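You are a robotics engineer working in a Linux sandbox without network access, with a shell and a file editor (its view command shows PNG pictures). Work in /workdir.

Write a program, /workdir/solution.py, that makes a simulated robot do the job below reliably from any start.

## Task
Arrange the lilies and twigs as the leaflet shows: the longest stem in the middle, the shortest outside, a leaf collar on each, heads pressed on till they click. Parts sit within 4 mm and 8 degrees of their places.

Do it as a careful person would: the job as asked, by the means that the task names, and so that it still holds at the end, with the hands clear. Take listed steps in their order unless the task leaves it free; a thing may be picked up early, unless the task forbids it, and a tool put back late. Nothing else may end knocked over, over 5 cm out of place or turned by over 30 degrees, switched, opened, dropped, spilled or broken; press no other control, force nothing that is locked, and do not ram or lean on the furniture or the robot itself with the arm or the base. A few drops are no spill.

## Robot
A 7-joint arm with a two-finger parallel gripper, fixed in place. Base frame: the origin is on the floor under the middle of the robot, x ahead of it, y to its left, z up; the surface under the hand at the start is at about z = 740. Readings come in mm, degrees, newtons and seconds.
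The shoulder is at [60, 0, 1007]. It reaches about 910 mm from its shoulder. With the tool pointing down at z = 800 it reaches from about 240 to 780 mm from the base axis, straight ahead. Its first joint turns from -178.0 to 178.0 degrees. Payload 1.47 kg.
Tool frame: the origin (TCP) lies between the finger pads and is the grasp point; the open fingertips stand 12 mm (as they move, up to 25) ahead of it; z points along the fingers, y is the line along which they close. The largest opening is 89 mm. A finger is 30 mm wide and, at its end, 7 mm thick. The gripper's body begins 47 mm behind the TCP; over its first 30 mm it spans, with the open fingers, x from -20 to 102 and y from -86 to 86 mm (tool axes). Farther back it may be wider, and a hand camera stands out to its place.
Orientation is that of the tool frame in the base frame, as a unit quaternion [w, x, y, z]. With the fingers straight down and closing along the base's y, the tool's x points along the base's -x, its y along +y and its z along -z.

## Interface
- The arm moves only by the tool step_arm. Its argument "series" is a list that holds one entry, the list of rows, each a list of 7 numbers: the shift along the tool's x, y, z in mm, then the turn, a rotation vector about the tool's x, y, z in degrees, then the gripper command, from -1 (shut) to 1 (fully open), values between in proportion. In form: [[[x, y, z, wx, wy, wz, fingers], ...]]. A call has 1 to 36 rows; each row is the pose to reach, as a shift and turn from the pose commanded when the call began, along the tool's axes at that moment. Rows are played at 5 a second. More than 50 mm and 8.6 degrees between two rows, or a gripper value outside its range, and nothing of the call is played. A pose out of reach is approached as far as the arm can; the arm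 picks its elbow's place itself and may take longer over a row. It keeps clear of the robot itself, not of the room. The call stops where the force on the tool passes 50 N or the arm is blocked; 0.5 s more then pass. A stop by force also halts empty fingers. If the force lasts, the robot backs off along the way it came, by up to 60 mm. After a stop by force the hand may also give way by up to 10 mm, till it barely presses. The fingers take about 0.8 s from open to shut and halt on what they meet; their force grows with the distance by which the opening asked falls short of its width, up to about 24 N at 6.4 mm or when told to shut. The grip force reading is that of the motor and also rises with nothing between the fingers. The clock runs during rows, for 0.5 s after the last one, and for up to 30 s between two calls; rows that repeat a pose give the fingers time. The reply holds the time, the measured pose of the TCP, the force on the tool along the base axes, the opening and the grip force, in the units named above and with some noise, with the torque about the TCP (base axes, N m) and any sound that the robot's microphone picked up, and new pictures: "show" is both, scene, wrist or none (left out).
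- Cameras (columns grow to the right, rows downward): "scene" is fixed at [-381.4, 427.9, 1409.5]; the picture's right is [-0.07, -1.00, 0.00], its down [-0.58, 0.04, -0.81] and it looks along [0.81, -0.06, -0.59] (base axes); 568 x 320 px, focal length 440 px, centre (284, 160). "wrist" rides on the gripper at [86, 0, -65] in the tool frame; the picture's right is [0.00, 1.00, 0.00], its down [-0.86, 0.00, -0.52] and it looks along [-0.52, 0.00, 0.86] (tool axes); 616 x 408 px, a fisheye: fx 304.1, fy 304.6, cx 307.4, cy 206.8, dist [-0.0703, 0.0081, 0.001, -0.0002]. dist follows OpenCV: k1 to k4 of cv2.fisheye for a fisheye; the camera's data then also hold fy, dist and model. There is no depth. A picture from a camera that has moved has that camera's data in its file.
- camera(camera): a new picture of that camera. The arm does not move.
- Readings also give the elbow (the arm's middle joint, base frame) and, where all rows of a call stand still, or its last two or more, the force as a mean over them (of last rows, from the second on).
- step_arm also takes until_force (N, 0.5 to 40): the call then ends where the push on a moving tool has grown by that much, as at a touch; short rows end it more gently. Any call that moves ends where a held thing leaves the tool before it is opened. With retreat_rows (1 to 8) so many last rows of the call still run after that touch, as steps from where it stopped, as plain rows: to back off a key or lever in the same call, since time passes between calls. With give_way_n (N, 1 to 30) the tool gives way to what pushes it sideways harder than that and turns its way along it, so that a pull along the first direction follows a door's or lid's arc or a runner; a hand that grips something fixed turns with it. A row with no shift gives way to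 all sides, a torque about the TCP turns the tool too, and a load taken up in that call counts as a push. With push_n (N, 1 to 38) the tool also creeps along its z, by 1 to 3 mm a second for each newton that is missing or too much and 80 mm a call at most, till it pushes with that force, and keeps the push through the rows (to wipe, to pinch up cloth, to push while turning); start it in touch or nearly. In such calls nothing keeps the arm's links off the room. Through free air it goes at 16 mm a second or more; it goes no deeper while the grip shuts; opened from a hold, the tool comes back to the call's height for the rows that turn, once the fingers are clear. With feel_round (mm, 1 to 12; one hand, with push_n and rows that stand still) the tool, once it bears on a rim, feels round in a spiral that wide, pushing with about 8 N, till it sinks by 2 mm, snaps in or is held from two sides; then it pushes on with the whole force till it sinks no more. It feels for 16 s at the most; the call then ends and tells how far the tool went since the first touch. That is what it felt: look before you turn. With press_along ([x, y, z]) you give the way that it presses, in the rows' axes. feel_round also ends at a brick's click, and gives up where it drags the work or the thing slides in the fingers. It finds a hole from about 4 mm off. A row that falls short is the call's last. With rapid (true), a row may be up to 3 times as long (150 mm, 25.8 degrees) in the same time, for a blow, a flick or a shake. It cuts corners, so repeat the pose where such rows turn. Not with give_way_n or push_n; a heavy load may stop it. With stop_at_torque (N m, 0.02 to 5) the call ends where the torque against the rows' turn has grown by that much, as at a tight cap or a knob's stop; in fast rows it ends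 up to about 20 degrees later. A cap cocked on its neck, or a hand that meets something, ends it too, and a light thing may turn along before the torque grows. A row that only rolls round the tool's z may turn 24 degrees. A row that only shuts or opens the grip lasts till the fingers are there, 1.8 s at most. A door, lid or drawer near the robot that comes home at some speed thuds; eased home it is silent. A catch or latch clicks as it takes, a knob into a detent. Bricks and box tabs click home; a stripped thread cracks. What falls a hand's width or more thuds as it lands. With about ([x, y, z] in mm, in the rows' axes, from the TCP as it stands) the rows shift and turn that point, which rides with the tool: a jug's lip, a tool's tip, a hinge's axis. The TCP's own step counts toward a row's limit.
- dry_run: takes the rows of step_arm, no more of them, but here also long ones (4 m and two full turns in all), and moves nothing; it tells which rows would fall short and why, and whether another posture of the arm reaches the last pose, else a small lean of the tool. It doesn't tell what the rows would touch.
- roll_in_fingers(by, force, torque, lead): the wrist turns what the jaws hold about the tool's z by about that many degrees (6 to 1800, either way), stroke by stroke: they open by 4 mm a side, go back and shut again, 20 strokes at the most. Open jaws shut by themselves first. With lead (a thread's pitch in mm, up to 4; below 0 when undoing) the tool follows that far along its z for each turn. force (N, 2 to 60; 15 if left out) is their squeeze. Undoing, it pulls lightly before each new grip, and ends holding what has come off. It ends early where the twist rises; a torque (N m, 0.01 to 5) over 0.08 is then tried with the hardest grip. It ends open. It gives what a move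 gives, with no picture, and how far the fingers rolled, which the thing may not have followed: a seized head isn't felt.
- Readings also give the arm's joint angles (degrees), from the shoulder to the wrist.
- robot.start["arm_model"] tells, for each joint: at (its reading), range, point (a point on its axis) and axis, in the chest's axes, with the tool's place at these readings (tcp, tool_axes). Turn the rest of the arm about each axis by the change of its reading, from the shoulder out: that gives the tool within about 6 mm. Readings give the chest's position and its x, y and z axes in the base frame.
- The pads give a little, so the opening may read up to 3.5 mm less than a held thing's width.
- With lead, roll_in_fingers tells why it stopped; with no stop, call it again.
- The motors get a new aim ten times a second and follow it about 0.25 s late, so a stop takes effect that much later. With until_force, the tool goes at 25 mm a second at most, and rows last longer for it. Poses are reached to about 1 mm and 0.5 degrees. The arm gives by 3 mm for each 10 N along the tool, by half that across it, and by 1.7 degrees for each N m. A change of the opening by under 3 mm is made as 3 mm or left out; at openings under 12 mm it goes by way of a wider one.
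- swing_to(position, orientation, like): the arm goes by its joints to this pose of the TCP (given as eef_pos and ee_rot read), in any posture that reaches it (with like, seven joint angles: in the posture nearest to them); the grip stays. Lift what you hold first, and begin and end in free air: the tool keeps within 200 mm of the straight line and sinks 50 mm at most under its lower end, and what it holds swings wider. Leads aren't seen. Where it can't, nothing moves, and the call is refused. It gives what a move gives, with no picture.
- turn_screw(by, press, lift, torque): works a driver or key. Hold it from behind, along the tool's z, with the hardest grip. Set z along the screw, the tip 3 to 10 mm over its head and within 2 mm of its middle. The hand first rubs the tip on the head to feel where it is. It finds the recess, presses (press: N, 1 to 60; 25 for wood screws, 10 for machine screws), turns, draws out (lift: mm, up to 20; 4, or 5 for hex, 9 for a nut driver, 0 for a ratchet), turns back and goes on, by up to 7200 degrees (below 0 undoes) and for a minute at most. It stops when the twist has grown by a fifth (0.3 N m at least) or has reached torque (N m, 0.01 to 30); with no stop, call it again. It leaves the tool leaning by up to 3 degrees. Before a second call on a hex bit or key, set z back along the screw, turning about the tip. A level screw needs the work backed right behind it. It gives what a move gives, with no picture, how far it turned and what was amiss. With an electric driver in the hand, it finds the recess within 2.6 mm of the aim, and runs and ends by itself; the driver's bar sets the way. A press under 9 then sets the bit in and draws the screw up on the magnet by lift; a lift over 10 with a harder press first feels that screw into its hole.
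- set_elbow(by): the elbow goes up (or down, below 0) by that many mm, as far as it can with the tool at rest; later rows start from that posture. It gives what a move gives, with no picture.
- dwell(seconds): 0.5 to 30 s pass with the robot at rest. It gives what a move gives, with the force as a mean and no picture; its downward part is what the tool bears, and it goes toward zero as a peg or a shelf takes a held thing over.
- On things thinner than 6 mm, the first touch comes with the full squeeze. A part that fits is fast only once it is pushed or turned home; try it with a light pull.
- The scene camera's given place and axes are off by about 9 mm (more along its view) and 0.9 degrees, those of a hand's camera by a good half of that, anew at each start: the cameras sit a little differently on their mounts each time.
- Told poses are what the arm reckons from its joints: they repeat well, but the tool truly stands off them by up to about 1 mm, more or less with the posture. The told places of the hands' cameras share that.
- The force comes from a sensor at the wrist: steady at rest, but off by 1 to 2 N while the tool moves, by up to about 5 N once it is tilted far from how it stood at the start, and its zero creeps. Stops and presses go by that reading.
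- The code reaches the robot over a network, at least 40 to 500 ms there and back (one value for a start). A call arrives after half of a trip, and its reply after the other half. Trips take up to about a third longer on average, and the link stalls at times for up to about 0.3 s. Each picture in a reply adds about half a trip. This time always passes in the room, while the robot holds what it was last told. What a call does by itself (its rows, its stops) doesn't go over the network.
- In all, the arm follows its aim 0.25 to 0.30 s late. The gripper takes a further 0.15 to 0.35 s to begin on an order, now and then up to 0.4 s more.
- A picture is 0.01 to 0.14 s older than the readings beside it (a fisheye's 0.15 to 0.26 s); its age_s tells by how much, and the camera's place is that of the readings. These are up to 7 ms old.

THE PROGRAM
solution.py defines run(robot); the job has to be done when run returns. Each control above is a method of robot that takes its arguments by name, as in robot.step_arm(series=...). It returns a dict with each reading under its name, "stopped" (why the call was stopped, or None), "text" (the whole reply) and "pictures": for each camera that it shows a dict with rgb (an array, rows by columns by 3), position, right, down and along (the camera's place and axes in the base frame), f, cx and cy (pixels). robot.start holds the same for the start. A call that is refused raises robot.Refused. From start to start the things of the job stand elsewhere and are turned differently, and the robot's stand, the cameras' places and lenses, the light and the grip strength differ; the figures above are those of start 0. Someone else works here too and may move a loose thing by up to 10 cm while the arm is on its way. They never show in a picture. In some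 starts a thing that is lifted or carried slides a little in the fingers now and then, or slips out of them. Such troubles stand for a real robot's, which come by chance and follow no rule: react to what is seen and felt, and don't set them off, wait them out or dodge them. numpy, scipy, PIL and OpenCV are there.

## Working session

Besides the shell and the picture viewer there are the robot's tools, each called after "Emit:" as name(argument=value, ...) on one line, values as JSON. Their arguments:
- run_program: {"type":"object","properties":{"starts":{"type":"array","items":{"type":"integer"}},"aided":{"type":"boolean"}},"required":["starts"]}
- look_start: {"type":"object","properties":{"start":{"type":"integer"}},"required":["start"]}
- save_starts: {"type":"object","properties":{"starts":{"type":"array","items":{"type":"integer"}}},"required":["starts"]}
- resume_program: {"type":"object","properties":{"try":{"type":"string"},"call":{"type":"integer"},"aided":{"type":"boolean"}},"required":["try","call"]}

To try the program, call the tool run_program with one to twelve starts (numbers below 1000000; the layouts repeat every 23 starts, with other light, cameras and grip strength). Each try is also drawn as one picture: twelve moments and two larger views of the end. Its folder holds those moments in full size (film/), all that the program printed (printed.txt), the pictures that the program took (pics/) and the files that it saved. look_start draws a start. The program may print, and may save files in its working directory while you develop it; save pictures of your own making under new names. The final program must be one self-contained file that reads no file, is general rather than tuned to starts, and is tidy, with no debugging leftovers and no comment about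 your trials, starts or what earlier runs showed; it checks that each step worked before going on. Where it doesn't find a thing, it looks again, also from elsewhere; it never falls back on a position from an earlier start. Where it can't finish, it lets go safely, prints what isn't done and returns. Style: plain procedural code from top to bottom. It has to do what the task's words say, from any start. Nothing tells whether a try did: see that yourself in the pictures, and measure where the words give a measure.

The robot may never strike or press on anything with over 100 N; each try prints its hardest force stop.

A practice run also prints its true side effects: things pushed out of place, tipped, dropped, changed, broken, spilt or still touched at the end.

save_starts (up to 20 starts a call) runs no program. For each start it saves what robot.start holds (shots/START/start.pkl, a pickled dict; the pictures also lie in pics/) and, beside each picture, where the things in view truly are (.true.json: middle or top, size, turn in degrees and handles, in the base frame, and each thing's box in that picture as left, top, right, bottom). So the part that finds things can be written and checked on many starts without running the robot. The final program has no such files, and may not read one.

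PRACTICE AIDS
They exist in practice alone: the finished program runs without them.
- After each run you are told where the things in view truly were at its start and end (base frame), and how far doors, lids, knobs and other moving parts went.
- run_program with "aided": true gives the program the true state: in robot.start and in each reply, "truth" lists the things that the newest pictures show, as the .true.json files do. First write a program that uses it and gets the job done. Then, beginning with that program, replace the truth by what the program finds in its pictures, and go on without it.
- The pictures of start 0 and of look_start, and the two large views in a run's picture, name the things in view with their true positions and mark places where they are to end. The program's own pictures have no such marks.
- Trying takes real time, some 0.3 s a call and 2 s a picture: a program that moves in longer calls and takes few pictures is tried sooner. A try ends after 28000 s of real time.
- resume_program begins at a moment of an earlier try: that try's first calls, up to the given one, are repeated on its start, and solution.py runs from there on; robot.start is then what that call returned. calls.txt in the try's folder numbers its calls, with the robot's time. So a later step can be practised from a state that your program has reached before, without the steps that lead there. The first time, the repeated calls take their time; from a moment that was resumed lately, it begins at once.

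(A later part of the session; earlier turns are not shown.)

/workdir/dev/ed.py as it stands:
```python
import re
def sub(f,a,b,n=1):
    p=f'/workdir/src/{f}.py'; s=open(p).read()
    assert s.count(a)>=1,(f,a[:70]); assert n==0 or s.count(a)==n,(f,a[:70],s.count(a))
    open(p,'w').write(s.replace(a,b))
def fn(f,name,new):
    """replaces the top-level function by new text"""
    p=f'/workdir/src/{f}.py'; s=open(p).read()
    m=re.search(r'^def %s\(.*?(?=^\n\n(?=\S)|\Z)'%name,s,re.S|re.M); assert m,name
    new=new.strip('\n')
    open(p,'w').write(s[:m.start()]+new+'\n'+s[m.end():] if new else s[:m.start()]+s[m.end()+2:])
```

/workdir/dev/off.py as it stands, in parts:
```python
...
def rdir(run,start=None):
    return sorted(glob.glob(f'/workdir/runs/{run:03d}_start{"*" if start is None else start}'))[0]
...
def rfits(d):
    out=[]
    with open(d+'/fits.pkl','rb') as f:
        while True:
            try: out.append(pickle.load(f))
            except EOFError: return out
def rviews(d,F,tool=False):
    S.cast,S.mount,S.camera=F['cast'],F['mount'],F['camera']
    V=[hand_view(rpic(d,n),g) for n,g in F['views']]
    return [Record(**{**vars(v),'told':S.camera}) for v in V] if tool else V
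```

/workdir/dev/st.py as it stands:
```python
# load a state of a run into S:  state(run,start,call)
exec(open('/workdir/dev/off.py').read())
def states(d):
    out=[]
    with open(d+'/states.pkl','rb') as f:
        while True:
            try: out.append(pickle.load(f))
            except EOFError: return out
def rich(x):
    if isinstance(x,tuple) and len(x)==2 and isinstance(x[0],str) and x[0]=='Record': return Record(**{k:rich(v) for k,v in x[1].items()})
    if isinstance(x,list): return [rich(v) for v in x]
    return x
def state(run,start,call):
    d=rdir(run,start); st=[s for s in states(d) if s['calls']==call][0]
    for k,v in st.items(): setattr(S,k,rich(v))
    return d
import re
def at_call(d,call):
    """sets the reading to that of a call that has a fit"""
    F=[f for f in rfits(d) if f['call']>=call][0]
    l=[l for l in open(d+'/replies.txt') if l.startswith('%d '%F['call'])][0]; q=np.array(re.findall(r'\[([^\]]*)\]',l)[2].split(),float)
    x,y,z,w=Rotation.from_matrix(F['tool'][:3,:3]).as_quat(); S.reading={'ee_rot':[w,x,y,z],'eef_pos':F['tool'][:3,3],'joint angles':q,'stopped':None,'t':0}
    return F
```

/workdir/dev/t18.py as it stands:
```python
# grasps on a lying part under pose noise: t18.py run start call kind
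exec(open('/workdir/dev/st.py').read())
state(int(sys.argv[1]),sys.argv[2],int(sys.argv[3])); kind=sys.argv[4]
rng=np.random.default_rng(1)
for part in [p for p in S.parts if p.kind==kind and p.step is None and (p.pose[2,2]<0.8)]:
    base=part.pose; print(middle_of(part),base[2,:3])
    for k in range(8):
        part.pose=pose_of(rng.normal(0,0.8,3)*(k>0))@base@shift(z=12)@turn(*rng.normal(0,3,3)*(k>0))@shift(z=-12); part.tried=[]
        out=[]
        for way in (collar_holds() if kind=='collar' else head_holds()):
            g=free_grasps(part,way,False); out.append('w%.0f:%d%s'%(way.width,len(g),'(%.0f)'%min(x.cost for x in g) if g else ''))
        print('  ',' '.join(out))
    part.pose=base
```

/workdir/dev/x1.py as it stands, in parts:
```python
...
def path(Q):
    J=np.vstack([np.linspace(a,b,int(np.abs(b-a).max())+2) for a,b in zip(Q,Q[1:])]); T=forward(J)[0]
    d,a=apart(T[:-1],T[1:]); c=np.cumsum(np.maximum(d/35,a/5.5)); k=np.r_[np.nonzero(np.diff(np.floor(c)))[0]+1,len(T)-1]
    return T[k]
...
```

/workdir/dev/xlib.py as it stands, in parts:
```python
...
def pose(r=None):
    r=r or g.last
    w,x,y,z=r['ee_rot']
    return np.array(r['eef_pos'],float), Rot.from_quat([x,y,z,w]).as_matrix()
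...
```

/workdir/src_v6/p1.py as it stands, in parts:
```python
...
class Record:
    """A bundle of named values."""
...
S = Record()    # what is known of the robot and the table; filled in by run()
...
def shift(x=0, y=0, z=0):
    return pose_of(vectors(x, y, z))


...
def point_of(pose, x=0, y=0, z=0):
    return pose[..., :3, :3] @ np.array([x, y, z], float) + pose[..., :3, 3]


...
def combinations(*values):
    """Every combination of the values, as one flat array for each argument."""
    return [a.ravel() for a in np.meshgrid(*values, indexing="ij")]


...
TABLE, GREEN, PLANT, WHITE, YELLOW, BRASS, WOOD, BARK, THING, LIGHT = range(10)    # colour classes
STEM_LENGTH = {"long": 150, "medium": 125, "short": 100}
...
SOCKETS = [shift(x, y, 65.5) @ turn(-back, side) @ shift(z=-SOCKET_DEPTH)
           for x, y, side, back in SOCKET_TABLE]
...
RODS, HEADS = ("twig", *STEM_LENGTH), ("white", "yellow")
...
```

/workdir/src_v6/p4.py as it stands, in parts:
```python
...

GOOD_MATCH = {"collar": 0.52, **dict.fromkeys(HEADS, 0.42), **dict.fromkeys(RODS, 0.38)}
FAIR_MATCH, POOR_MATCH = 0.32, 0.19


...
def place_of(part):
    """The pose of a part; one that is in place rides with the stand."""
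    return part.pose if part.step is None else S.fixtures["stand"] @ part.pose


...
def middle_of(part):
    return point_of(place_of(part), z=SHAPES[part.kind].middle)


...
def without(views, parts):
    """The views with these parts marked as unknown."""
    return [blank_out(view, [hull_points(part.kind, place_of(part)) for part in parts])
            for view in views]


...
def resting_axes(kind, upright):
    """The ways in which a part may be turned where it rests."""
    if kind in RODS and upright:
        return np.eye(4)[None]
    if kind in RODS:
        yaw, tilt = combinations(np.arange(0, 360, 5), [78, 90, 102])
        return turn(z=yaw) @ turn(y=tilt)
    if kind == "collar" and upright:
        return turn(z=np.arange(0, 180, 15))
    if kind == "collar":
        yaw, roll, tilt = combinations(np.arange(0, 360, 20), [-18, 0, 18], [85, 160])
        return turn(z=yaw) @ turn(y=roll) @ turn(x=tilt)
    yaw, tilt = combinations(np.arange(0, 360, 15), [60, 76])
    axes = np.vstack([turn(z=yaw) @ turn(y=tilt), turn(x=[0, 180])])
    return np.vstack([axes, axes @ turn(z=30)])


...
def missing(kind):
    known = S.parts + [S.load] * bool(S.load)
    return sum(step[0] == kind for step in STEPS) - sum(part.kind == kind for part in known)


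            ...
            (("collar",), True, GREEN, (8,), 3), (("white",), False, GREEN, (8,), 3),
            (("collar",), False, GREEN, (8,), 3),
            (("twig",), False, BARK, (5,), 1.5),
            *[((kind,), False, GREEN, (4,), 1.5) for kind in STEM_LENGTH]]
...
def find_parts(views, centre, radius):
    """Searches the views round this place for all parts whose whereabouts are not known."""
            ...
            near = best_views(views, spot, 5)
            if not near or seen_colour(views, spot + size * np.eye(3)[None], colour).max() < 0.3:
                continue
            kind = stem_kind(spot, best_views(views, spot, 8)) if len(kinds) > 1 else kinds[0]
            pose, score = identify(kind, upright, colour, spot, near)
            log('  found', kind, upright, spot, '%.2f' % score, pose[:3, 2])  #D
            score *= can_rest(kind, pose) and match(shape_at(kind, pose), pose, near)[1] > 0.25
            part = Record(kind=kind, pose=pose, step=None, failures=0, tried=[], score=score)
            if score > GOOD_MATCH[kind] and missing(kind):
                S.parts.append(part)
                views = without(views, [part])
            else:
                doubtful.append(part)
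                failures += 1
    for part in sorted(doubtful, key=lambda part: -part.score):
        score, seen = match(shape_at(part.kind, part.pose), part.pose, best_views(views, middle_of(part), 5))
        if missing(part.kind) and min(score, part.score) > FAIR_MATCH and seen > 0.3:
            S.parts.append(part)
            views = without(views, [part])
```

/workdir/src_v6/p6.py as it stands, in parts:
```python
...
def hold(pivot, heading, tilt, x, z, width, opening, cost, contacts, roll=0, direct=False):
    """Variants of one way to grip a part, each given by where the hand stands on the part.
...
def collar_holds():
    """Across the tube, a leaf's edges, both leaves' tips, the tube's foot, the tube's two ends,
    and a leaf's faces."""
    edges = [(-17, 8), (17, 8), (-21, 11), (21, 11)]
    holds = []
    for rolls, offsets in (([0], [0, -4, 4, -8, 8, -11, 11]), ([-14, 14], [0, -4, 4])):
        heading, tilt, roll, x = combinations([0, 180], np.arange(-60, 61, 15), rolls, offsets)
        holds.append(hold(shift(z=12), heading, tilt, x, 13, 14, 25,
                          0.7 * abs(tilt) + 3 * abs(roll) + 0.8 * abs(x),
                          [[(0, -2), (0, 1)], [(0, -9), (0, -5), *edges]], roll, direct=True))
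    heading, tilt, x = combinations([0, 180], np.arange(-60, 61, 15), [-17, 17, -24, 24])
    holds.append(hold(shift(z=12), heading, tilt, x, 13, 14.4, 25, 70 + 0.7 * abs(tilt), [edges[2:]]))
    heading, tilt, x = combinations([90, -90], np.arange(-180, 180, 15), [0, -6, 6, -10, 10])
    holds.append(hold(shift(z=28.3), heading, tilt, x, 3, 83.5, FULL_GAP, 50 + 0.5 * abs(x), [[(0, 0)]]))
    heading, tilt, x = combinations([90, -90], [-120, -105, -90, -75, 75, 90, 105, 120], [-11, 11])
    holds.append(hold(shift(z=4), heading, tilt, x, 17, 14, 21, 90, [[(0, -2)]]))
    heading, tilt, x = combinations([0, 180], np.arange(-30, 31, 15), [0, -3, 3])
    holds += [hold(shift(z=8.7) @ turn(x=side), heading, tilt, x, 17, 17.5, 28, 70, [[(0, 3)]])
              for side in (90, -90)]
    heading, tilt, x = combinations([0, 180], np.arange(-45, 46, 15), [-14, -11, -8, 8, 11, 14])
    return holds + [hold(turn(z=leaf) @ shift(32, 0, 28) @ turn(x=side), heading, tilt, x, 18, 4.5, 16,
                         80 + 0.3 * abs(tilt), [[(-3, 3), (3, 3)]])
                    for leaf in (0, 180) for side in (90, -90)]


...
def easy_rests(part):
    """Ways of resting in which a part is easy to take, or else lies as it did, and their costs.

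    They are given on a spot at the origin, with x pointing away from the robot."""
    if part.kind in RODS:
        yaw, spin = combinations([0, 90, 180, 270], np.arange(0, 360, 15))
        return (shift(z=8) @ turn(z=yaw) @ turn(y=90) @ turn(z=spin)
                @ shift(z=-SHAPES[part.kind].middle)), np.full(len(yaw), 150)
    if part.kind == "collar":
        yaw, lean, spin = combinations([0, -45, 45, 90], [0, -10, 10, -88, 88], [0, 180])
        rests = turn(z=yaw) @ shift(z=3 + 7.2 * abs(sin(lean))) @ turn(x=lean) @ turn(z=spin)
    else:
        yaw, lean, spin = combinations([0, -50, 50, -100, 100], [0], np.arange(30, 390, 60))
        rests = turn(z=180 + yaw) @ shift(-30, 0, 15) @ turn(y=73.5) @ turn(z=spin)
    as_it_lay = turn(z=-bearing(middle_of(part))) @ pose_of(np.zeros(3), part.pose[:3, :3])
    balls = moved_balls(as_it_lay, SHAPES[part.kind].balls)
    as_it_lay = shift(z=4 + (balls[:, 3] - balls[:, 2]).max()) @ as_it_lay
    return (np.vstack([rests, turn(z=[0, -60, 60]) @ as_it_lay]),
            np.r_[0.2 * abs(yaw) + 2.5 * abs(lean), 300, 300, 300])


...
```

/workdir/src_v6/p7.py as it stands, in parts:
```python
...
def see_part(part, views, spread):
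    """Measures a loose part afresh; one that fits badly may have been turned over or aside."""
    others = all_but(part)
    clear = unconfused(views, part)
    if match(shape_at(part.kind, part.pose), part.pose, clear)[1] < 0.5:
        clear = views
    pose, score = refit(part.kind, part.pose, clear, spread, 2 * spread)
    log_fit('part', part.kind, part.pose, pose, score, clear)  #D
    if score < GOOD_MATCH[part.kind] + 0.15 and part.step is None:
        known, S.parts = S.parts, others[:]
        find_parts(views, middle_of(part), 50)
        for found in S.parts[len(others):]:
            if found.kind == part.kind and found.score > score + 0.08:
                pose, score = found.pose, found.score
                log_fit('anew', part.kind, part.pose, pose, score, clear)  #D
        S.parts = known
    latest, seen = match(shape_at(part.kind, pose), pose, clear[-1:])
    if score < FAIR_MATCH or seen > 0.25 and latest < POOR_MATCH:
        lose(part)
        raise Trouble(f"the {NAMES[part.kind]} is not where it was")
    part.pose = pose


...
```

```bash
cd /workdir && cat > /tmp/e1.py <<'EOF'
exec(open('/workdir/dev/ed.py').read())
sub('p4','''GOOD_MATCH = {"collar": 0.52, **dict.fromkeys(HEADS, 0.42), **dict.fromkeys(RODS, 0.38)}
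''','''GOOD_MATCH = {"collar": 0.52, **dict.fromkeys(HEADS, 0.42), **dict.fromkeys(RODS, 0.38)}
SURE_MATCH = {**GOOD_MATCH, "collar": 0.7}    # a collar looks much the same when upside down
''')
sub('p4','[-18, 0, 18], [85, 160])','[-18, 0, 18], [85, 172])')
sub('p4','''            (("collar",), False, GREEN, (8,), 3),
''','''            (("collar",), False, GREEN, (8,), 3), (("collar",), False, GREEN, (21,), 3),
''')
sub('p4','''            if score > GOOD_MATCH[kind] and missing(kind):
                S.parts.append(part)
                views = without(views, [part])
            else:
                doubtful.append(part)
                failures += 1
''','''            if score > SURE_MATCH[kind] and missing(kind):
                S.parts.append(part)
                views = without(views, [part])
            else:
                doubtful.append(part)
                failures += 1 if score < GOOD_MATCH[kind] else 0.5
''')
sub('p7','if score < GOOD_MATCH[part.kind] + 0.15 and part.step is None:','if score < max(GOOD_MATCH[part.kind] + 0.15, SURE_MATCH[part.kind]) and part.step is None:')
sub('p6','''    heading, tilt, x = combinations([90, -90], [-120, -105, -90, -75, 75, 90, 105, 120], [-11, 11])
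    holds.append(hold(shift(z=4), heading, tilt, x, 17, 14, 21, 90, [[(0, -2)]]))
''','''    heading, tilt, x = combinations([90, -90], np.arange(75, 286, 15), [-11, -6, 0, 6, 11])
    holds += [hold(shift(z=4), heading, tilt, x, z, 14, 21, 90, [[(0, -2)]]) for z in (17, 21)]
''')
sub('p6','300, 300, 300])','420, 420, 420])')
EOF
python /tmp/e1.py && python dev/t18.py 28 50 467 collar
cat > dev/t21.py <<'EOF'
# re-search a collar from stored views: t21.py run start calls
exec(open('/workdir/dev/st.py').read())
d=rdir(int(sys.argv[1]),sys.argv[2]); st=states(d)[0]
for k,v in st.items(): setattr(S,k,rich(v))
for c in map(int,sys.argv[3].split(',')):
    F=[f for f in rfits(d) if f['call']==c and f['tag']=='part'][0]; V=rviews(d,F)
    S.fixtures=F['fixtures']; S.load=None
    S.parts=[Record(kind=k,pose=p if s is None else inv(S.fixtures['stand'])@p,step=s,failures=0,tried=[]) for k,p,s in F['parts']]
    part=min([p for p in S.parts if p.kind==F['kind']],key=lambda p:norm(place_of(p)[:3,3]-F['before'][:3,3]))
    S.parts.remove(part); n=len(S.parts); t=time.time()
    find_parts(V,middle_of(part),50)
    print(c,'%.1fs'%(time.time()-t),[(p.kind,middle_of(p),p.pose[:3,2],round(float(p.score),2)) for p in S.parts[n:]])
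EOF
D=1 python dev/t21.py 28 50 412,568,727,885
```

```text
[542.36 -33.01 758.42] [-0.01  0.01 -1.  ]
   w14:0 w14:0 w14:0 w84:0 w14:18(119) w14:22(112) w18:0 w18:0 w4:0 w4:0 w4:0 w4:0
   w14:0 w14:0 w14:0 w84:0 w14:20(119) w14:24(112) w18:0 w18:0 w4:0 w4:0 w4:0 w4:0
   w14:0 w14:0 w14:0 w84:0 w14:20(119) w14:25(112) w18:0 w18:0 w4:0 w4:0 w4:0 w4:0
   w14:0 w14:0 w14:0 w84:0 w14:18(119) w14:22(112) w18:0 w18:0 w4:0 w4:0 w4:0 w4:0
   w14:0 w14:0 w14:0 w84:0 w14:18(119) w14:22(112) w18:0 w18:0 w4:0 w4:0 w4:0 w4:0
   w14:0 w14:0 w14:0 w84:0 w14:23(119) w14:27(112) w18:0 w18:0 w4:0 w4:0 w4:0 w4:0
   w14:0 w14:0 w14:0 w84:0 w14:19(119) w14:24(112) w18:0 w18:0 w4:0 w4:0 w4:0 w4:0
   w14:0 w14:0 w14:0 w84:0 w14:19(119) w14:23(112) w18:0 w18:0 w4:0 w4:0 w4:0 w4:0
  found collar True [544.31 -55.99 748.  ] 0.51 [0.14 0.19 0.97]
  found collar True [541.31 -10.99 748.  ] 0.34 [ 0.11 -0.14  0.98]
  found collar True [541.31 -28.99 748.  ] 0.50 [-0.01 -0.02  1.  ]
  found collar True [526.31  -4.99 748.  ] 0.25 [0.   0.02 1.  ]
  found collar False [544.31 -55.99 748.  ] 0.46 [-0.35 -0.14 -0.93]
  found collar False [541.31 -10.99 748.  ] 0.80 [ 0.   -0.01 -1.  ]
412 1.5s [('collar', array([542.31, -33.01, 758.35]), array([ 0.  , -0.01, -1.  ]), 0.8)]
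  found collar True [542.41 -52.33 748.  ] 0.47 [0.12 0.13 0.98]
  found collar True [539.41 -31.33 748.  ] 0.57 [ 0.03 -0.07  1.  ]
  found collar True [542.41 -13.33 748.  ] 0.61 [-0.18 -0.09  0.98]
  found collar True [545.41 -70.33 748.  ] 0.47 [0.09 0.34 0.94]
  found collar False [542.41 -52.33 748.  ] 0.40 [ 0.14 -0.42 -0.9 ]
  found collar False [539.41 -31.33 748.  ] 0.82 [ 0.01 -0.01 -1.  ]
568 1.5s [('collar', array([542.1 , -33.23, 758.4 ]), array([ 0.01, -0.01, -1.  ]), 0.82)]
  found collar True [429.31 472.53 748.  ] 0.54 [-0.21 -0.02  0.98]
  found collar True [396.31 436.53 748.  ] 0.44 [-0.11 -0.22  0.97]
  found collar True [417.31 460.53 748.  ] 0.53 [-0.19 -0.01  0.98]
  found collar True [411.31 445.53 748.  ] 0.55 [-0.01 -0.01  1.  ]
  found collar True [441.31 484.53 748.  ] 0.54 [-0.05 -0.21  0.98]
  found collar False [429.31 472.53 748.  ] 0.49 [ 0.59  0.43 -0.68]
  found collar False [396.31 436.53 748.  ] 0.83 [-0.    0.01 -1.  ]
727 1.8s [('collar', array([411.59, 453.09, 758.08]), array([-0.  ,  0.01, -1.  ]), 0.83)]
  found collar True [419.97 460.43 748.  ] 0.58 [ 0.07 -0.11  0.99]
  found collar True [395.97 433.43 748.  ] 0.63 [-0.09 -0.13  0.99]
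  found collar True [407.97 448.43 748.  ] 0.59 [ 0.1  -0.06  0.99]
  found collar True [431.97 472.43 748.  ] 0.57 [ 0.03 -0.1   0.99]
  found collar False [419.97 460.43 748.  ] 0.45 [ 0.22  0.3  -0.93]
  found collar False [395.97 433.43 748.  ] 0.82 [-0.02 -0.   -1.  ]
885 1.7s [('collar', array([402.66, 441.79, 757.7 ]), array([-0.02, -0.  , -1.  ]), 0.82)]
```

```bash
cd /workdir && cat dev/hs.py | cut -c1-220; grep -h "^gap" runs/02[0-8]_start*/log.txt | awk '$3>30{print $3, $2}' | sort -n | awk '{l[$1]=l[$1]" "$2} END{for(k in l) print k":"l[k]}'
cat > dev/sl.py <<'EOF'
# stem fits in place: error against share seen
exec(open('/workdir/dev/st.py').read())
rows=[]
for d in sorted(glob.glob('/workdir/runs/02[3-9]_start*')):
    if not os.path.exists(d+'/fits.pkl'): continue
    for F in rfits(d):
        if F['tag'].startswith('placed') and F['kind'] in STEM_LENGTH and F['truth']:
            k=int(F['tag'][6:]); L=STEM_LENGTH[F['kind']]; T=[t for t in F['truth'] if F['kind'] in t['name']]
            if not T: continue
            e=[min(((point_of(p,z=L/2)-t['centre'])[:2] for t in T),key=norm) for p in (F['before'],F['after'])]
            lean=np.degrees(np.arccos(min(1,F['after'][:3,2]@(F['fixtures']['stand']@SOCKETS[k])[:3,2])))
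            rows.append((F['score'][1]*len(F['views']),F['score'][1],norm(e[0]),norm(e[1]),lean,F['score'][0],int(d.split('/')[-1][:3]),int(d.split('start')[-1]),F['call']))
R=np.array(rows); R=R[R[:,2]<10]
for lo,hi in ((0,.1),(.1,.2),(.2,.3),(.3,.5),(.5,.7),(.7,1.01)):
    r=R[(R[:,1]>=lo)&(R[:,1]<hi)]
    if len(r): print(lo,hi,len(r),'before',np.percentile(r[:,2],[50,90,100]),'after',np.percentile(r[:,3],[50,90,100]),'lean',np.percentile(r[:,4],[10,50,90,100]))
print(R[R[:,4]>4.6])
EOF
python dev/sl.py
```

```text
exec(open('/workdir/dev/off.py').read())
R=[]
for d in sorted(glob.glob('/workdir/runs/0*_start*')):
    if int(os.path.basename(d)[:3])<int(sys.argv[1]) or not os.path.exists(d+'/fits.pkl'): continue
    FS=[f for f in rfits(d) if f['tag']=='load' and f['kind'] in HEADS and f.get('truth')]
    for A,B in zip(FS,FS[1:]):
        if B['call']-A['call']>4 or B['kind']!=A['kind']: continue
        kind=B['kind']; T=[t for t in B['truth'] if kind in t['name']]
        if not T: continue
        def err(P):
            w=B['tool']@P; p=point_of(w,z=31.5); t=min(T,key=lambda t:norm(p-t['centre']))
            e=inv(B['tool'])[:3,:3]@(p-t['centre'])
            return np.r_[e,(bearing(w[:3,0])-t['yaw']+30)%60-30,np.degrees(np.arccos(w[2,2]))-t['tilt']]
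        if (B['tool']@B['after'])[2,2]<0.9 or norm(err(B['after'])[:3])>20: continue
        R.append((kind,os.path.basename(d),B['call'],err(A['before']),err(A['after']),err(B['after']),max(B['score']),B['views'][0][1]))
for kind in HEADS:
    for k,n in ((3,'prior'),(4,'first'),(5,'second')):
        a=np.array([r[k] for r in R if r[0]==kind]); print(kind,n,len(a),'med',np.median(a,0),'mad',np.median(abs(a-np.median(a,0)),0)*1.48,'p95',np.percentile(abs(a),95,axis=0))
for r in R:
    if abs(r[3][3])>4 or abs(r[5][3])>4: print(r[:3],r[3],r[5],'%.2f'%r[6],r[7])
56: 49.7 50.0 55.9 55.9 55.9 55.9 55.9 55.9 55.9 55.9 55.9 55.9 55.9 55.9 55.9 55.9 55.9 55.9 55.9 55.9 55.9 55.9 55.9 55.9 55.9 55.9 55.9 55.9 55.9 55.9 55.9 55.9 55.9 56.0 56.0 56.0 56.0 56.0 56.0 56.0 56.0 56.0 56.0 56.0 56.0 56.0 56.0 56.0 56.0 56.0 56.0 56.0 56.0 56.0 56.0 56.0 56.0 56.0 56.0 56.0 56.0 56.0 56.0 56.0 56.0 56.0 56.0 56.0 56.0 56.0 56.0 56.0 56.0 56.0 56.0 56.0 56.0 56.0 56.0 56.0 56.0 56.0 56.0 56.0 56.0 56.0 56.0 56.0 56.0 56.0 56.0 56.0 56.0 56.1 56.1 56.1 56.1 56.1 56.1 56.1 56.1 56.1 56.1 56.1 56.1 56.1 56.2 56.2 56.2 56.2 56.2
49.6: 31.6 32.0 47.9 48.0 48.0 48.0 48.0 48.0 48.1 48.1 48.4 48.8 49.0 49.1 49.1 49.1 49.2 49.3 49.6 49.6 49.6 49.7 49.7 49.8
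32.5: 34.3
33: 33.6 33.6 33.9
83.5: 83.5 83.5 83.5 83.5 83.5 83.5 83.5 83.5 83.5 83.5 83.5 83.5 83.5 83.6 83.6 83.6 83.6 83.7 83.7 84.0 84.0 84.0
56.0: 55.6 55.9 55.9 55.9
0 0.1 29 before [1.3  2.25 3.04] after [1.68 2.87 4.68] lean [1.57 2.78 5.59 7.85]
0.1 0.2 90 before [1.39 2.87 8.77] after [1.14 2.34 3.99] lean [1.03 2.75 5.79 9.37]
0.2 0.3 57 before [1.58 2.93 4.62] after [1.28 2.49 3.2 ] lean [1.48 2.75 5.56 6.87]
0.3 0.5 36 before [1.17 2.31 3.5 ] after [0.91 1.35 1.74] lean [1.41 2.69 4.39 5.59]
0.5 0.7 4 before [0.39 0.51 0.52] after [0.4  0.95 1.16] lean [0.91 2.54 2.68 2.69]
0.7 1.01 341 before [1.11 2.5  4.64] after [0.85 1.57 2.21] lean [0.82 1.93 3.14 5.01]
[[  0.48   0.12   8.77   3.99   6.2    0.68  23.    31.   560.  ]
 [  1.99   0.99   1.27   1.14   4.69   0.77  23.    48.   332.  ]
 [  3.91   0.98   0.68   1.25   5.01   0.75  23.    48.   335.  ]
 [  0.23   0.12   1.34   3.43   5.43   0.76  25.    26.   430.  ]
 [  0.9    0.22   1.34   2.49   5.65   0.64  25.    26.   433.  ]
 [  1.     0.25   2.49   2.06   5.07   0.62  25.    26.   435.  ]
 [  0.54   0.27   3.26   0.75   5.22   0.89  25.    26.   520.  ]
 [  1.36   0.34   0.75   0.57   5.16   0.85  25.    26.   523.  ]
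 [  0.82   0.2    1.6    1.82   5.18   0.87  26.    44.   492.  ]
 [  0.55   0.28   0.32   1.46   5.     0.85  26.    44.   539.  ]
 [  1.1    0.27   1.46   1.56   4.88   0.79  26.    44.   542.  ]
 [  0.22   0.11   4.82   1.49   9.37   0.77  26.    71.   519.  ]
 [  0.76   0.19   4.82   1.56   9.32   0.52  26.    71.   522.  ]
 [  0.18   0.09   1.72   2.38   5.46   0.81  26.    71.   639.  ]
 [  0.67   0.17   1.72   2.46   5.64   0.71  26.    71.   642.  ]
 [  0.67   0.17   2.46   2.41   5.48   0.58  26.    71.   644.  ]
 [  0.19   0.09   2.41   4.19   4.61   0.8   26.    72.   415.  ]
 [  0.91   0.23   2.41   3.2    4.69   0.65  26.    72.   418.  ]
 [  0.65   0.33   2.49   1.15   5.37   0.87  26.    72.   477.  ]
 [  1.41   0.35   1.15   0.84   5.59   0.82  26.    72.   480.  ]
 [  0.24   0.12   2.02   0.33   4.87   0.94  27.    29.   435.  ]
 [  0.59   0.15   2.02   0.28   5.78   0.91  27.    29.   438.  ]
 [  0.73   0.18   0.28   0.09   5.52   0.86  27.    29.   440.  ]
 [  0.27   0.13   3.1    1.24   5.17   0.9   27.    29.   468.  ]
 [  0.61   0.15   3.1    0.92   5.32   0.92  27.    29.   471.  ]
 [  0.31   0.08   2.25   2.09   6.08   0.86  27.    29.   532.  ]
 [  0.31   0.08   1.47   1.64   5.47   0.87  27.    29.   536.  ]
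 [  0.43   0.22   2.7    1.56   4.66   0.8   27.    33.   418.  ]
 [  1.01   0.25   1.56   1.35   5.24   0.76  27.    33.   421.  ]
 [  1.99   0.99   3.56   1.56   4.88   0.66  27.    38.   278.  ]
 [  0.15   0.08   1.84   0.34   5.23   0.44  27.    38.   395.  ]
 [  0.51   0.13   1.84   1.93   9.23   0.45  27.    38.   398.  ]
 [  0.06   0.03   1.22   1.2    5.05   0.71  27.    38.   425.  ]
 [  0.29   0.14   2.85   0.29   5.87   0.89  27.    39.   455.  ]
 [  0.92   0.23   2.85   0.85   5.78   0.85  27.    39.   458.  ]
 [  0.94   0.24   0.85   1.47   5.57   0.85  27.    39.   460.  ]
 [  0.28   0.14   1.71   0.73   5.3    0.92  27.    42.   430.  ]
 [  0.79   0.2    0.78   0.68   5.25   0.87  27.    42.   433.  ]
 [  0.21   0.1    3.22   1.85   5.82   0.93  27.    42.   460.  ]
 [  0.3    0.15   4.45   2.32   5.95   0.88  28.    46.   437.  ]
 [  0.88   0.22   4.45   2.5    6.35   0.79  28.    46.   440.  ]
 [  0.88   0.22   2.5    2.57   5.56   0.83  28.    46.   442.  ]
 [  0.24   0.12   1.68   3.09   7.22   0.72  28.    46.   467.  ]
 [  0.96   0.24   1.68   2.1    6.87   0.56  28.    46.   470.  ]
 [  0.98   0.24   2.1    1.92   6.4    0.52  28.    46.   472.  ]
 [  0.48   0.12   1.57   1.38   6.91   0.71  28.    47.   473.  ]
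 [  0.37   0.09   1.38   2.04   7.85   0.69  28.    47.   475.  ]
 [  0.15   0.08   1.38   1.15   6.75   0.82  28.    47.   494.  ]
 [  0.2    0.1    3.04   1.78   5.01   0.84  28.    51.   446.  ]
 [  0.72   0.18   3.04   2.42   5.56   0.91  28.    51.   449.  ]
 [  0.42   0.21   1.05   1.06   4.8    0.84  28.    63.   398.  ]
 [  1.16   0.29   1.06   0.47   4.66   0.82  28.    63.   401.  ]]
```

```bash
cd /workdir && python dev/hs.py 23 | head -30; W=200 ./lg 28 47 15 15 | head -70
```

```text
white prior 27 med [-0.48  0.19 -0.95 -1.64  0.17] mad [0.71 0.99 1.04 1.57 0.56] p95 [ 5.15  1.41  4.91 19.67  3.76]
white first 27 med [-0.    0.65 -0.85 -1.07 -0.15] mad [0.58 0.63 1.65 2.75 1.25] p95 [ 2.48  1.67  5.15 20.08 11.61]
white second 27 med [-0.1   0.68 -0.43 -0.3   0.07] mad [0.65 0.69 1.43 3.6  1.6 ] p95 [ 2.15  1.65  4.74 20.05 10.8 ]
yellow prior 8 med [-1.16  0.12  0.03 -1.77  1.53] mad [1.03 0.29 0.42 1.99 1.31] p95 [2.49 0.73 1.04 3.49 2.45]
yellow first 8 med [-0.59  0.44  0.86 -0.94  0.34] mad [0.5  0.07 0.74 2.22 1.54] p95 [1.93 1.3  2.01 2.78 1.96]
yellow second 8 med [-0.7   0.45  0.84 -0.47  0.19] mad [0.48 0.1  0.36 1.92 1.67] p95 [2.03 1.35 2.06 2.51 1.81]
('white', '024_start36', 459) [-1.86 -0.51 -2.96  3.99  1.92] [-0.98  0.12 -0.43  6.36 -0.85] 0.51 56.0
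('white', '026_start72', 636) [-1.23 -1.16 -0.87 -2.56  0.16] [ 0.34 -0.33 -0.33 -7.39 -0.37] 0.49 55.9
('white', '027_start38', 398) [ 0.   -1.04  0.18  1.57  0.08] [-0.22 -0.39  1.5   7.38  1.79] 0.48 56.2
('white', '028_start47', 473) [-0.88  0.76  0.22  1.52 -0.49] [-1.69  1.46  1.83 -7.69  1.21] 0.51 55.9
('white', '028_start47', 475) [-0.96  1.58  2.45 -1.64  0.38] [ -1.16   1.72   2.64 -10.11   1.27] 0.52 55.9
('white', '028_start47', 497) [ 11.86   1.16   3.11 -10.99  -2.8 ] [  2.34   1.03  -5.99 -20.   -14.22] 0.38 55.9
('white', '028_start47', 500) [  2.22   1.4   -6.17 -20.01 -15.08] [  1.41   1.48  -4.96 -20.07 -13.36] 0.36 55.9
('white', '028_start47', 510) [  2.18   1.26  -5.24 -18.89   0.54] [  0.72   2.06  -1.97 -14.14   3.49] 0.47 55.9
('white', '028_start47', 513) [  0.7    1.41  -2.57 -16.19   1.76] [ -0.36   1.18  -0.71 -10.97   4.84] 0.49 55.9
('white', '028_start62', 443) [ -6.4    0.21   4.13 -28.42   4.17] [-3.5   0.6   4.23 29.85  4.67] 0.58 49.7
('white', '028_start63', 434) [-2.14  0.19 -1.47 -0.21  0.16] [-1.04  0.88 -1.35 -6.   -0.43] 0.47 55.9
=== step 15 [('white', 4, 0)] call 450 t 1282 real 994
plan white [574. -355.6 754. ] n 1 (([61.5, 56. , -75. , 0. , 0. ]), '39+11', ([-47.6, 35.6, 18.8, 90.5, -11.5, 53.2, 97.5]))
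plan white [564.1 -450.3 754.8] n 1 (([61.5, 56. , -75. , 0. , 0. ]), '40+11', ([-43. , 55.3, -0.1, 53.9, -1. , 70.4, -137.6]))
 fit part white #458 p162 d [0. 0.8 0.9 0.5 0.5 2.2] score 0.81 ERR [-0.3 0.6 -1.3] tilt 74/73 yaw 121/-60.0
plan white [573.9 -354.6 754.3] n 2 (([61.5, 56. , -75. , 0. , 0. ]), '42+11', ([-46.7, 37.7, 18.8, 86.5, -12.4, 57.4, 97.8]))
 fit part white #461 p163 d [-0.3 0.3 -0. -0.2 -0. 0.5] score 0.77 ERR [-0.6 0.6 -0.9] tilt 74/73 yaw 122/-60.0
plan white [573.7 -354.6 754.7] n 2 (([61.5, 56. , -75. , 0. , 0. ]), '37+11', ([-39.9, 37.1, 9.9, 85.7, -5.7, 57.7, 93.6]))
gap 55.9 56 [-0.2 -0.1 0. -0. 0.2 -0.2]
 fit load white #470 p165 d [-1.1 -0.6 0.2 0.1 1.1 -3.2] score 0.48 0.50 ERR [-0.3 2.2 0.6] tilt 13/13 yaw 88/-90.0
 fit stand stand #470 p165 d [0. 0. 0. 0. 0. 0.] score 0.00 0.00 0.00 
 fit placed4 short #470 p165 d [-0.2 0. 0. -0.2 1.2 0. ] score 0.57 0.08 ERR [0.9 0.6 0.4] tilt 13/13 yaw -89/-168.0
 fit load white #473 p167 d [0.4 -0.5 0.1 0.5 1. -5.8] score 0.51 0.48 ERR [-0.4 2.4 1.6] tilt 12/11 yaw 85/-87.0
 fit stand stand #473 p167 d [0. 0. 0. 0. 0. 0.] score 0.11 0.12 0.53 
 fit placed4 short #473 p167 d [-1. 1.4 0.1 2.5 4.4 0. ] score 0.71 0.12 ERR [-0.2 -1.4 -0.2] tilt 16/13 yaw -89/-168.0
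 fit load white #475 p169 d [-0.2 0.1 -0. -0.2 0. -2.4] score 0.51 0.52 ERR [-0.7 3.1 1.2] tilt 16/15 yaw 90/-80.0
 fit stand stand #475 p169 d [0. 0. 0. 0. 0. 0.] score 0.04 0.13 0.08 
 fit placed4 short #475 p169 d [-0.3 -0.5 0. 0.6 0.7 -0. ] score 0.69 0.09 ERR [-1.2 -1.7 -0.3] tilt 17/13 yaw -89/-168.0
engage [-2.1 0. ] False height 12.8 of 12.5 [-0.1, 0.5, -0.7]
engage [-3.7 0. ] False height 13.3 of 12.5 [-0.1, 0.4, 0.5]
engage [-0.5 0. ] False height 4.2 of 12.5 [0.0, 0.3, 0.6]
press True False height 0.1 [-0.9, -1.9, 13.1]
press True False height -0.1 [-1.2, -3.6, 19.8]
press True False height -4.4 [-0.9, -4.3, 20.8]
press True False height -7.9 [-0.7, -4.0, 21.1]
press True False height -12.6 [-0.9, -4.0, 20.9]
TROUBLE the head did not click 
=== step 15 [('white', 4, 0)] call 490 t 1378 real 1055
 fit load white #494 p171 d [-2.5 1.2 10.2 2.2 -17. -10.1] score 0.20 0.38 ERR [-3.3 -6.1 -2.3] tilt 4/19 yaw 82/-77.0
 fit stand stand #494 p171 d [0. 0. 0. 0. 0. 0.] score 0.00 0.00 0.00 
 fit placed4 short #494 p171 d [-0.1 -0. 0. -0. -0.2 -0. ] score 0.82 0.08 ERR [-0.2 -1.1 -0.1] tilt 16/13 yaw -89/-168.0
 fit load white #497 p173 d [0. 0.1 0.4 -0.5 1. -0.1] score 0.38 0.36 ERR [-5.7 -0.7 -3. ] tilt 17/31 yaw 30/-130.0
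 fit stand stand #497 p173 d [0. 0. 0. 0. 0. 0.] score 0.00 0.00 0.00 
 fit placed4 short #497 p173 d [2.9 -0.9 0. -0.5 -3.6 -0. ] score 0.65 0.18 ERR [-0.7 -1.2 -0.2] tilt 13/13 yaw -89/-168.0
 fit load white #500 p175 d [0.1 -0. 0.3 -0.6 1.4 0.4] score 0.35 0.36 ERR [-5.1 -0.3 -1.7] tilt 14/27 yaw 31/-129.0
 fit stand stand #500 p175 d [0. 0. 0. 0. 0. 0.] score 0.00 0.00 0.00 
 fit placed4 short #500 p175 d [-0.3 -1.5 0. -2.4 -0.5 -0. ] score 0.65 0.24 ERR [-0.1 -0.4 -0. ] tilt 12/13 yaw -89/-168.0
engage [-1.5 0. ] True height -5.8 of 12.5 [0.5, -0.4, 0.4]
TROUBLE the white head does not go in 
=== step 15 [('white', 4, 0)] call 503 t 1409 real 1073
 fit load white #507 p177 d [8.2 -0.7 -1. -1.8 20.5 3.4] score 0.36 0.46 ERR [-2.5 -1.7 -0.8] tilt 32/29 yaw 97/-66.0
 fit stand stand #507 p177 d [0. 0. 0. 0. 0. 0.] score 0.00 0.00 0.00 
 fit placed4 short #507 p177 d [-0.1 0. 0. 0.2 0.2 -0. ] score 0.88 0.06 ERR [-0.2 -0.6 -0.1] tilt 12/13 yaw -89/-168.0
 fit load white #510 p179 d [-0.1 0.6 0.1 -1.1 1.2 2.4] score 0.47 0.45 ERR [-2.4 -1.7 -0.2] tilt 13/10 yaw 94/-72.0
 fit stand stand #510 p179 d [0. 0. 0. 0. 0. 0.] score 0.10 0.09 0.83 
 fit placed4 short #510 p179 d [-0.2 0.2 0. 0.6 1.3 -0. ] score 0.69 0.16 ERR [-0.4 -1.4 -0.3] tilt 13/13 yaw -89/-168.0
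 fit load white #513 p181 d [-0.7 -0.1 0.1 -0.5 1.5 2.6] score 0.49 0.48 ERR [-1.3 -0.4 0.6] tilt 15/10 yaw 94/-75.0
 fit stand stand #513 p181 d [0. 0. 0. 0. 0. 0.] score 0.09 0.09 2.34 
 fit placed4 short #513 p181 d [-0.1 0.1 0. -0.1 0. -0. ] score 0.77 0.15 ERR [-0.3 -1.3 -0.2] tilt 13/13 yaw -89/-168.0
engage [-1.5 0. ] False height 2.1 of 12.5 [-0.3, 0.5, 1.6]
 call 516 None ['heard: snap']
press True True height 0.1 [-0.5, -3.1, 18.6]
 fit stand stand #521 p183 d [0. 0. 0. 0. 0. 0.] score 0.13 0.13 1.99 
 fit placed4 white #521 p183 d [2.4 -2.1 0.5 1.4 1.4 -0.8] score 0.34 0.77 0.47 -0.89 ERR [-0.5 1. 0.2] tilt 12/12 yaw 90/-78.0
```

```bash
cd /workdir && W=200 ./lg 28 51 18 19 | cut -c1-170; ./sm 28 51; python dev/chk.py 28 2>&1 | tail -20; cat dev/chk.py | cut -c1-200
```

```text
=== step 18 [('white', 2, 0)] call 536 t 1498 real 1214
plan white [588.9 -335.1 754.2] n 3 (([61.5, 56. , -55. , 0. , 0. ]), '40+9', ([-66.3, 25.2, 30. , 114.6, -2.2, 29.9, -42.6]))
untwist [-7.3 -12.2 -16.8 86.6 -10.7 107.2 -32.2] [-66.3 -14. 30. 87. 0. 106. -42.6]
 fit part white #543 p190 d [-1.6 -0.6 -0.3 -0.6 0.5 1.2] score 0.72 ERR [-1.8 -0.6 -0.1] tilt 73/73 yaw 123/-58.0
plan white [589.6 -335.5 755.4] n 3 (([61.5, 56. , -65. , 0. , 0. ]), '51+12', ([-64.4, 30.2, 32.7, 104.6, -17.9, 43. , -28.8]))
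 fit part white #546 p191 d [-0.5 -0. 0.2 -0.3 0.4 -2.3] score 0.71 ERR [-1.9 -0.9 0.2] tilt 73/73 yaw 120/-58.0
plan white [589.6 -335.8 755.7] n 3 (([61.5, 56. , -65. , 0. , 0. ]), '44+12', ([-54.8, 28.5, 20.8, 103.4, -6. , 43.5, -36.8]))
gap 56.1 56 [0.6 0.5 -0.1 0. 0. -0.1]
 fit load white #556 p193 d [0.3 -0. -2.6 -2. 0.8 2.6] score 0.51 0.51 ERR [-0.7 0.2 0.5] tilt 1/1 yaw 53/-127.0
 fit stand stand #556 p193 d [0. 0. 0. 0. 0. -0.] score 0.00 0.00 0.00 
 fit placed2 long #556 p193 d [-0.1 0.5 0. 1.2 0.6 0. ] score 0.89 0.10 ERR [-1. -0.3 -0. ] tilt 3/2 yaw -69/-177.0
 fit load white #559 p195 d [0.2 -0. -0. -0. 0.2 0.3] score 0.52 0.51 ERR [-0.8 -0.3 0. ] tilt 3/4 yaw 50/-130.0
 fit stand stand #559 p195 d [0. 0. 0. 0. 0. -0.] score 0.15 0.15 0.33 
 fit placed2 long #559 p195 d [-0.4 0.2 0. 1.1 0.7 0. ] score 0.88 0.16 ERR [-1.3 -0.3 -0. ] tilt 3/2 yaw -69/-177.0
engage [-2.1 0. ] False height 2.1 of 12.5 [-1.3, -1.1, 2.6]
 call 562 None ['heard: snap']
press True True height -0.9 [-1.4, -1.0, 20.6]
upright [6.8 -3.8 -0. ]
 fit stand stand #568 p197 d [0. 0. 0. 0. 0. -0.] score 0.16 0.15 0.66 
 fit placed2 white #568 p197 d [-2.8 5.7 0.6 -2. -1. -1.1] score 0.41 0.83 0.62 -1.18 ERR [-1.1 -1.1 0.6] tilt 2/2 yaw 49/-130.0
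=== step 19 [] call 568 t 1577 real 1260
 fit placed5 twig #575 p201 d [-0.5 -0.5 0. 0.1 -0.1 -0. ] score 0.58 0.61 ERR [-0.3 -0.9 0.4] tilt 13/13 yaw -39/-36.0
 fit placed6 twig #575 p201 d [0.4 -0.6 0. -0. -0.7 -0. ] score 0.44 0.86 ERR [-1.2 -0. 0.2] tilt 10/10 yaw 125/126.0
 fit placed7 twig #575 p201 d [-0.6 0. 0. 0.4 0.3 0. ] score 0.44 0.89 ERR [-1.2 -0. 0.3] tilt 10/10 yaw -55/-57.0
 fit placed8 twig #575 p201 d [0.1 -0.5 0. 0.1 0.1 -0. ] score 0.62 0.92 ERR [-1.2 -0.3 0.4] tilt 13/13 yaw -70/-68.0
 fit placed0 collar #575 p201 d [-1.1 -0.2 0.4 1.3 -1.8 -1.7] score 0.83 0.15 1.09 -1.67 ERR [-0.3 -0. 1.1] tilt 13/13 yaw -15/166.0
 fit placed4 collar #575 p201 d [-0.4 1.3 -1.1 -0.2 -1.3 0.6] score 0.84 0.22 -0.47 1.64 ERR [-1. 0.1 -0.6] tilt 15/13 yaw -125/-124.0
 fit placed1 collar #575 p201 d [-0.2 -0. -1.3 -0.1 -0.2 -1.1] score 0.87 0.25 -0.24 -1.84 ERR [-2. -0.3 -0.7] tilt 8/7 yaw 43/-136.0
 fit placed3 collar #575 p201 d [-0.2 -0.6 -0.6 0.4 -0.2 2.4] score 0.89 0.23 0.07 1.77 ERR [-1.4 -0.6 -0.3] tilt 8/7 yaw 178/178.0
 fit placed2 collar #575 p201 d [-3.1 2.4 -0.1 -1.5 -2.4 0.4] score 0.88 0.26 1.18 -0.08 ERR [-0.7 0.2 1.5] tilt 3/2 yaw 10/11.0
 fit placed0 white #575 p201 d [1.1 -0.9 0. 0.5 0.8 0.4] score 0.44 0.57 2.08 -0.19 ERR [-48.6 141.1 -50.5] tilt 13/2 yaw -130/-130.0
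 fit placed4 white #575 p201 d [-2.3 0.3 -0.2 -0.2 -1.7 -2. ] score 0.74 0.59 0.89 -9.44 ERR [59. -147.2 -51.8] tilt 15/2 yaw -139/-130.0
 fit placed1 yellow #575 p201 d [-0.4 -0.4 0.3 0.4 -0.2 -2.1] score 0.69 0.33 0.68 -1.39 
 fit placed3 yellow #575 p201 d [-1. 0.8 0. -0.4 -0.6 0.6] score 0.64 0.57 0.61 2.35 
 fit placed2 white #575 p201 d [1. -0.3 -0.3 0.2 0.2 1.2] score 0.44 0.39 0.34 0.01 ERR [-0.1 -0.5 0.3] tilt 2/2 yaw 50/-130.0
tries [1, 1, 1, 1, 1, 1, 1, 1, 1, 1, 1, 1, 2, 1, 1, 1, 1, 2, 1, 1]
world call 30 t 85.3 mount [-2
s7 #196  g6.1 e e
s12 #327  !the fingers met something on their way to the leaf collar 
s14 #389  g56.1 e U U
s15 #428  f f f g56.1 e
s17 #485  g56.1
s19 #568 
028_start46 c0:-3 c4:+0 c1:-3 c3:-1 c2:+0 h0:-6 h4:-3 h1:-4 h3:+2 
028_start47 c0:+3 c4:+0 c1:+0 c3:+1 c2:+0 h4:+11 
028_start50 c0:+3 c4:-3 c1:-12 c3:+1 c2:+1 
028_start51 c0:+0 c4:+0 c1:-2 c3:+2 c2:+0 h1:-1 h2:-1 centre off 6.9
028_start62 c0:+3 c4:+1 c1:+0 c3:+0 c2:-1 h4:-28 
028_start63 c0:-2 c4:-2 c1:-2 c3:-7 c2:+0 h0:+0 h4:+7 h1:-29 h3:-8 
# last true state of the stand's parts in an aided run: chk.py run
exec(open('/workdir/dev/st.py').read())
for d in sorted(glob.glob('/workdir/runs/%03d_start*'%int(sys.argv[1]))):
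    if not os.path.exists(d+'/fits.pkl'): continue
    last={}; st=None
    for F in rfits(d):
        for t in F['truth'] or []:
            if 'stand' in t['name']: st=t
        if st is None or F['tag']=='load': continue
        T=shift(*st['centre'][:2],740)@turn(z=st['yaw'])
        for t in F['truth'] or []:
            l=apply(inv(T),[np.array(t['centre'],float)])[0]
            if abs(l[1]+22)>15 or abs(l[0])>175 or l[2]<70 or 'stand' in t['name']: continue
            last[int(round(l[0]/72))+2,t['name'].split()[-1]]=(l,t['yaw']-st['yaw'],t['tilt'])
    out=[]
    for kind,k,a in STEPS:
        if kind=='collar' and (k,'collar') in last: out.append('c%d:%+.0f'%(k,(last[k,'collar'][1]-a+90)%180-90))
        if kind in HEADS and (k,'head') in last: out.append('h%d:%+.0f'%(k,(last[k,'head'][1]-a+30)%60-30))
    h=last.get((2,'head'))
    print(d[-11:],' '.join(out),'centre off %.1f'%norm(h[0][:2]-[0,-22.3]) if h else '')
```

```bash
cd /workdir && ls runs/028_start51 runs/028_start51/film; sed -n '560,570p' runs/028_start51/replies.txt | cut -c1-220; for r in 23 25 26 27; do python dev/chk.py $r; done; grep -h -A3 "^upright" runs/02[3-8]_start*/log.txt | grep -E "^upright|placed2" | cut -c1-170
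```

```text
runs/028_start51:
calls.txt
film
film.png
fits.pkl
log.txt
pics
printed.txt
replies.txt
solution.py
states.pkl
world.pkl

runs/028_start51/film:
00_0s.png
01_43s.png
02_118s.png
03_166s.png
04_243s.png
05_349s.png
06_543s.png
07_767s.png
08_1001s.png
09_1174s.png
10_1376s.png
11_1598s.png
559 1555.0 [354.5, -147.5, 1013.6] [-0.9, -1.5, 0.6] 56.1 27.0 [-63.  -1.   5. 124.  42. 105.  34.] None []
560 1557.7 [332.2, -144.6, 1003.6] [-0.9, -1.4, 0.7] 56.1 27.8 [-64.  -2.   4. 127.  40. 106.  31.] None []
561 1560.6 [332.7, -146.1, 986.3] [-1.3, -1.1, 2.6] 56.1 27.7 [-64.  -0.   3. 128.  40. 104.  29.] stopped in row 11: the force on the tool changed by as much as was asked; the commanded pose now lies on the row's line, 
562 1565.3 [333.6, -147.3, 983.3] [-1.4, -1.0, 20.6] 56.1 27.1 [-64.   0.   3. 128.  40. 103.  29.] None ['heard: snap']
563 1566.5 [333.5, -147.3, 983.7] [-0.6, -1.5, 2.0] 56.1 28.0 [-64.   0.   3. 128.  40. 104.  29.] None []
564 1568.2 [336.9, -148.8, 983.8] [-1.9, -0.9, 1.3] 56.1 27.5 [-64.   1.   3. 127.  40. 104.  30.] stopped in row 5: the force on the tool changed by as much as was asked; the commanded pose now lies on the row's line, a
565 1570.2 [336.6, -148.6, 983.9] [-0.5, -1.4, 0.8] 67.7 0.1 [-64.   1.   3. 127.  40. 103.  29.] None []
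566 1573.7 [321.7, -205.6, 1011.7] [-0.7, -1.4, 0.7] 67.7 0.0 [-66.   7.   0. 115.  37. 111.  29.] None []
567 1575.3 [290.7, -198.3, 1009.2] [-0.8, -1.6, 0.5] 67.7 0.0 [-68.   4.  -2. 119.  34. 112.  26.] None []
568 1577.2 [352.8, -212.4, 1014.8] [-0.8, -1.4, 0.7] 67.7 0.1 [-64.  10.   1. 111.  40. 110.  32.] None []
569 1583.4 [371.9, -146.2, 1133.7] [-0.3, -0.7, -0.3] 67.7 0.0 [-47. -39.  19. 126.   3.  76.  29.] None []
023_start26  
023_start31 c0:+1 c4:-2 c1:+0 c3:+0 c2:+0 h0:-3 h1:+1 
023_start41 c0:+2 
023_start48 c0:+1 c4:-1 c1:-21 
025_start26 c0:+0 c4:-2 c1:-3 c3:+72 c2:-3 h4:+4 h3:-13 h2:+18 centre off 6.5
025_start31 c0:+3 c4:-3 c1:+1 c3:+0 c2:+0 h0:+0 h4:+0 h1:+1 h3:-2 
025_start41 c0:+0 c4:-3 c1:-1 c3:+1 c2:+0 h0:-1 h3:-2 h2:+3 centre off 4.7
025_start48 c0:-1 c4:-1 c1:+0 c3:+0 
026_start44 c0:+2 c4:+0 c1:-2 c3:+1 c2:-1 h2:-1 centre off 6.7
026_start64 c0:+2 c4:+4 c1:+3 c3:+1 c2:+0 h0:-1 h1:-2 h3:-2 h2:-5 centre off 0.5
026_start71 c0:+0 c4:-4 c1:+2 c3:+0 c2:-1 h0:-7 h4:-10 h1:+1 h3:+3 h2:+1 centre off 1.4
026_start72 c0:+4 c4:+2 c1:+0 c3:-3 c2:+1 h0:-17 h4:+5 h1:+18 h3:-2 h2:+7 centre off 4.0
027_start29 c0:+3 c4:-1 c1:+0 c3:+4 c2:+0 h0:-2 
027_start33 c0:+0 c4:-3 c1:-1 c3:+0 c2:+0 h4:+1 
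027_start38 c0:+1 c4:-1 c1:+2 c3:+0 c2:-1 h0:-7 h1:+2 h2:+1 centre off 0.7
027_start39 c0:+0 c4:+1 c1:-1 c3:-1 c2:-2 
027_start40  
027_start42 c0:+1 c4:+1 c1:+1 c3:-1 c2:+1 h4:+0 
upright [ 0.  -1.1 -0. ]
  fit placed2 white #581 p202 d [ 0.5  0.1 -0.1 -0.2  0.2  4.1] score 0.48 0.67 -0.09 4.28 ERR [ 114.9 -102.5   51.9] tilt 0/13 yaw -157/77.0
upright [-1.9 -2.5 -0. ]
  fit placed2 white #531 p190 d [-0.8 -0.3  0.2 -0.  -0.2 -0.2] score 0.42 0.88 0.22 -0.26 ERR [148.4 -34.5  52.2] tilt 0/13 yaw -13/48.0
upright [ 6.5 -1.4 -0. ]
  fit placed2 white #535 p187 d [ 0.7 -0.6 -0.9  0.4  0.1 -2.9] score 0.39 0.75 -0.89 -3.01 ERR [-130.4  -84.9   51.1] tilt 0/13 yaw -90/-34.0
upright [-4.8 -7.2 -0. ]
  fit placed2 white #578 p195 d [-0.2 -0.6  0.7  0.1 -0.2  1.9] score 0.41 0.73 0.65 1.81 ERR [  1.  152.   52.7] tilt 0/13 yaw 31/29.0
upright [-2.   0.2 -0. ]
  fit placed2 white #600 p212 d [-0.3 -0.4  0.1  0.4 -0.2  0.4] score 0.42 0.73 0.14 0.18 ERR [-77.2 133.2  52.1] tilt 0/13 yaw 0/177.0
upright [ 3.5 -1.1 -0. ]
  fit placed2 white #614 p210 d [ 1.6  4.6  0.1 -1.7  0.6  1.2] score 0.43 0.84 0.10 1.13 ERR [ -8.6 155.4  52.1] tilt 2/13 yaw 92/-78.0
upright [ 6.8 -3.8 -0. ]
  fit placed2 white #568 p197 d [-2.8  5.7  0.6 -2.  -1.  -1.1] score 0.41 0.83 0.62 -1.18 ERR [-1.1 -1.1  0.6] tilt 2/2 yaw 49/-130.0
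upright [-8.9 -0.1 -0. ]
  fit placed2 white #564 p195 d [ 0.2 -0.1  1.4 -0.  -0.3  0.2] score 0.58 0.59 1.38 0.29 ERR [119.5 -95.   53.4] tilt 0/13 yaw 22/-6.0
upright [-3.5  5.1 -0. ]
  fit placed2 white #570 p197 d [ 1.1 -0.4  0.   0.2  0.5  4.2] score 0.41 0.69 0.02 4.02 ERR [128.1 -86.2  52. ] tilt 1/13 yaw 30/93.0
```

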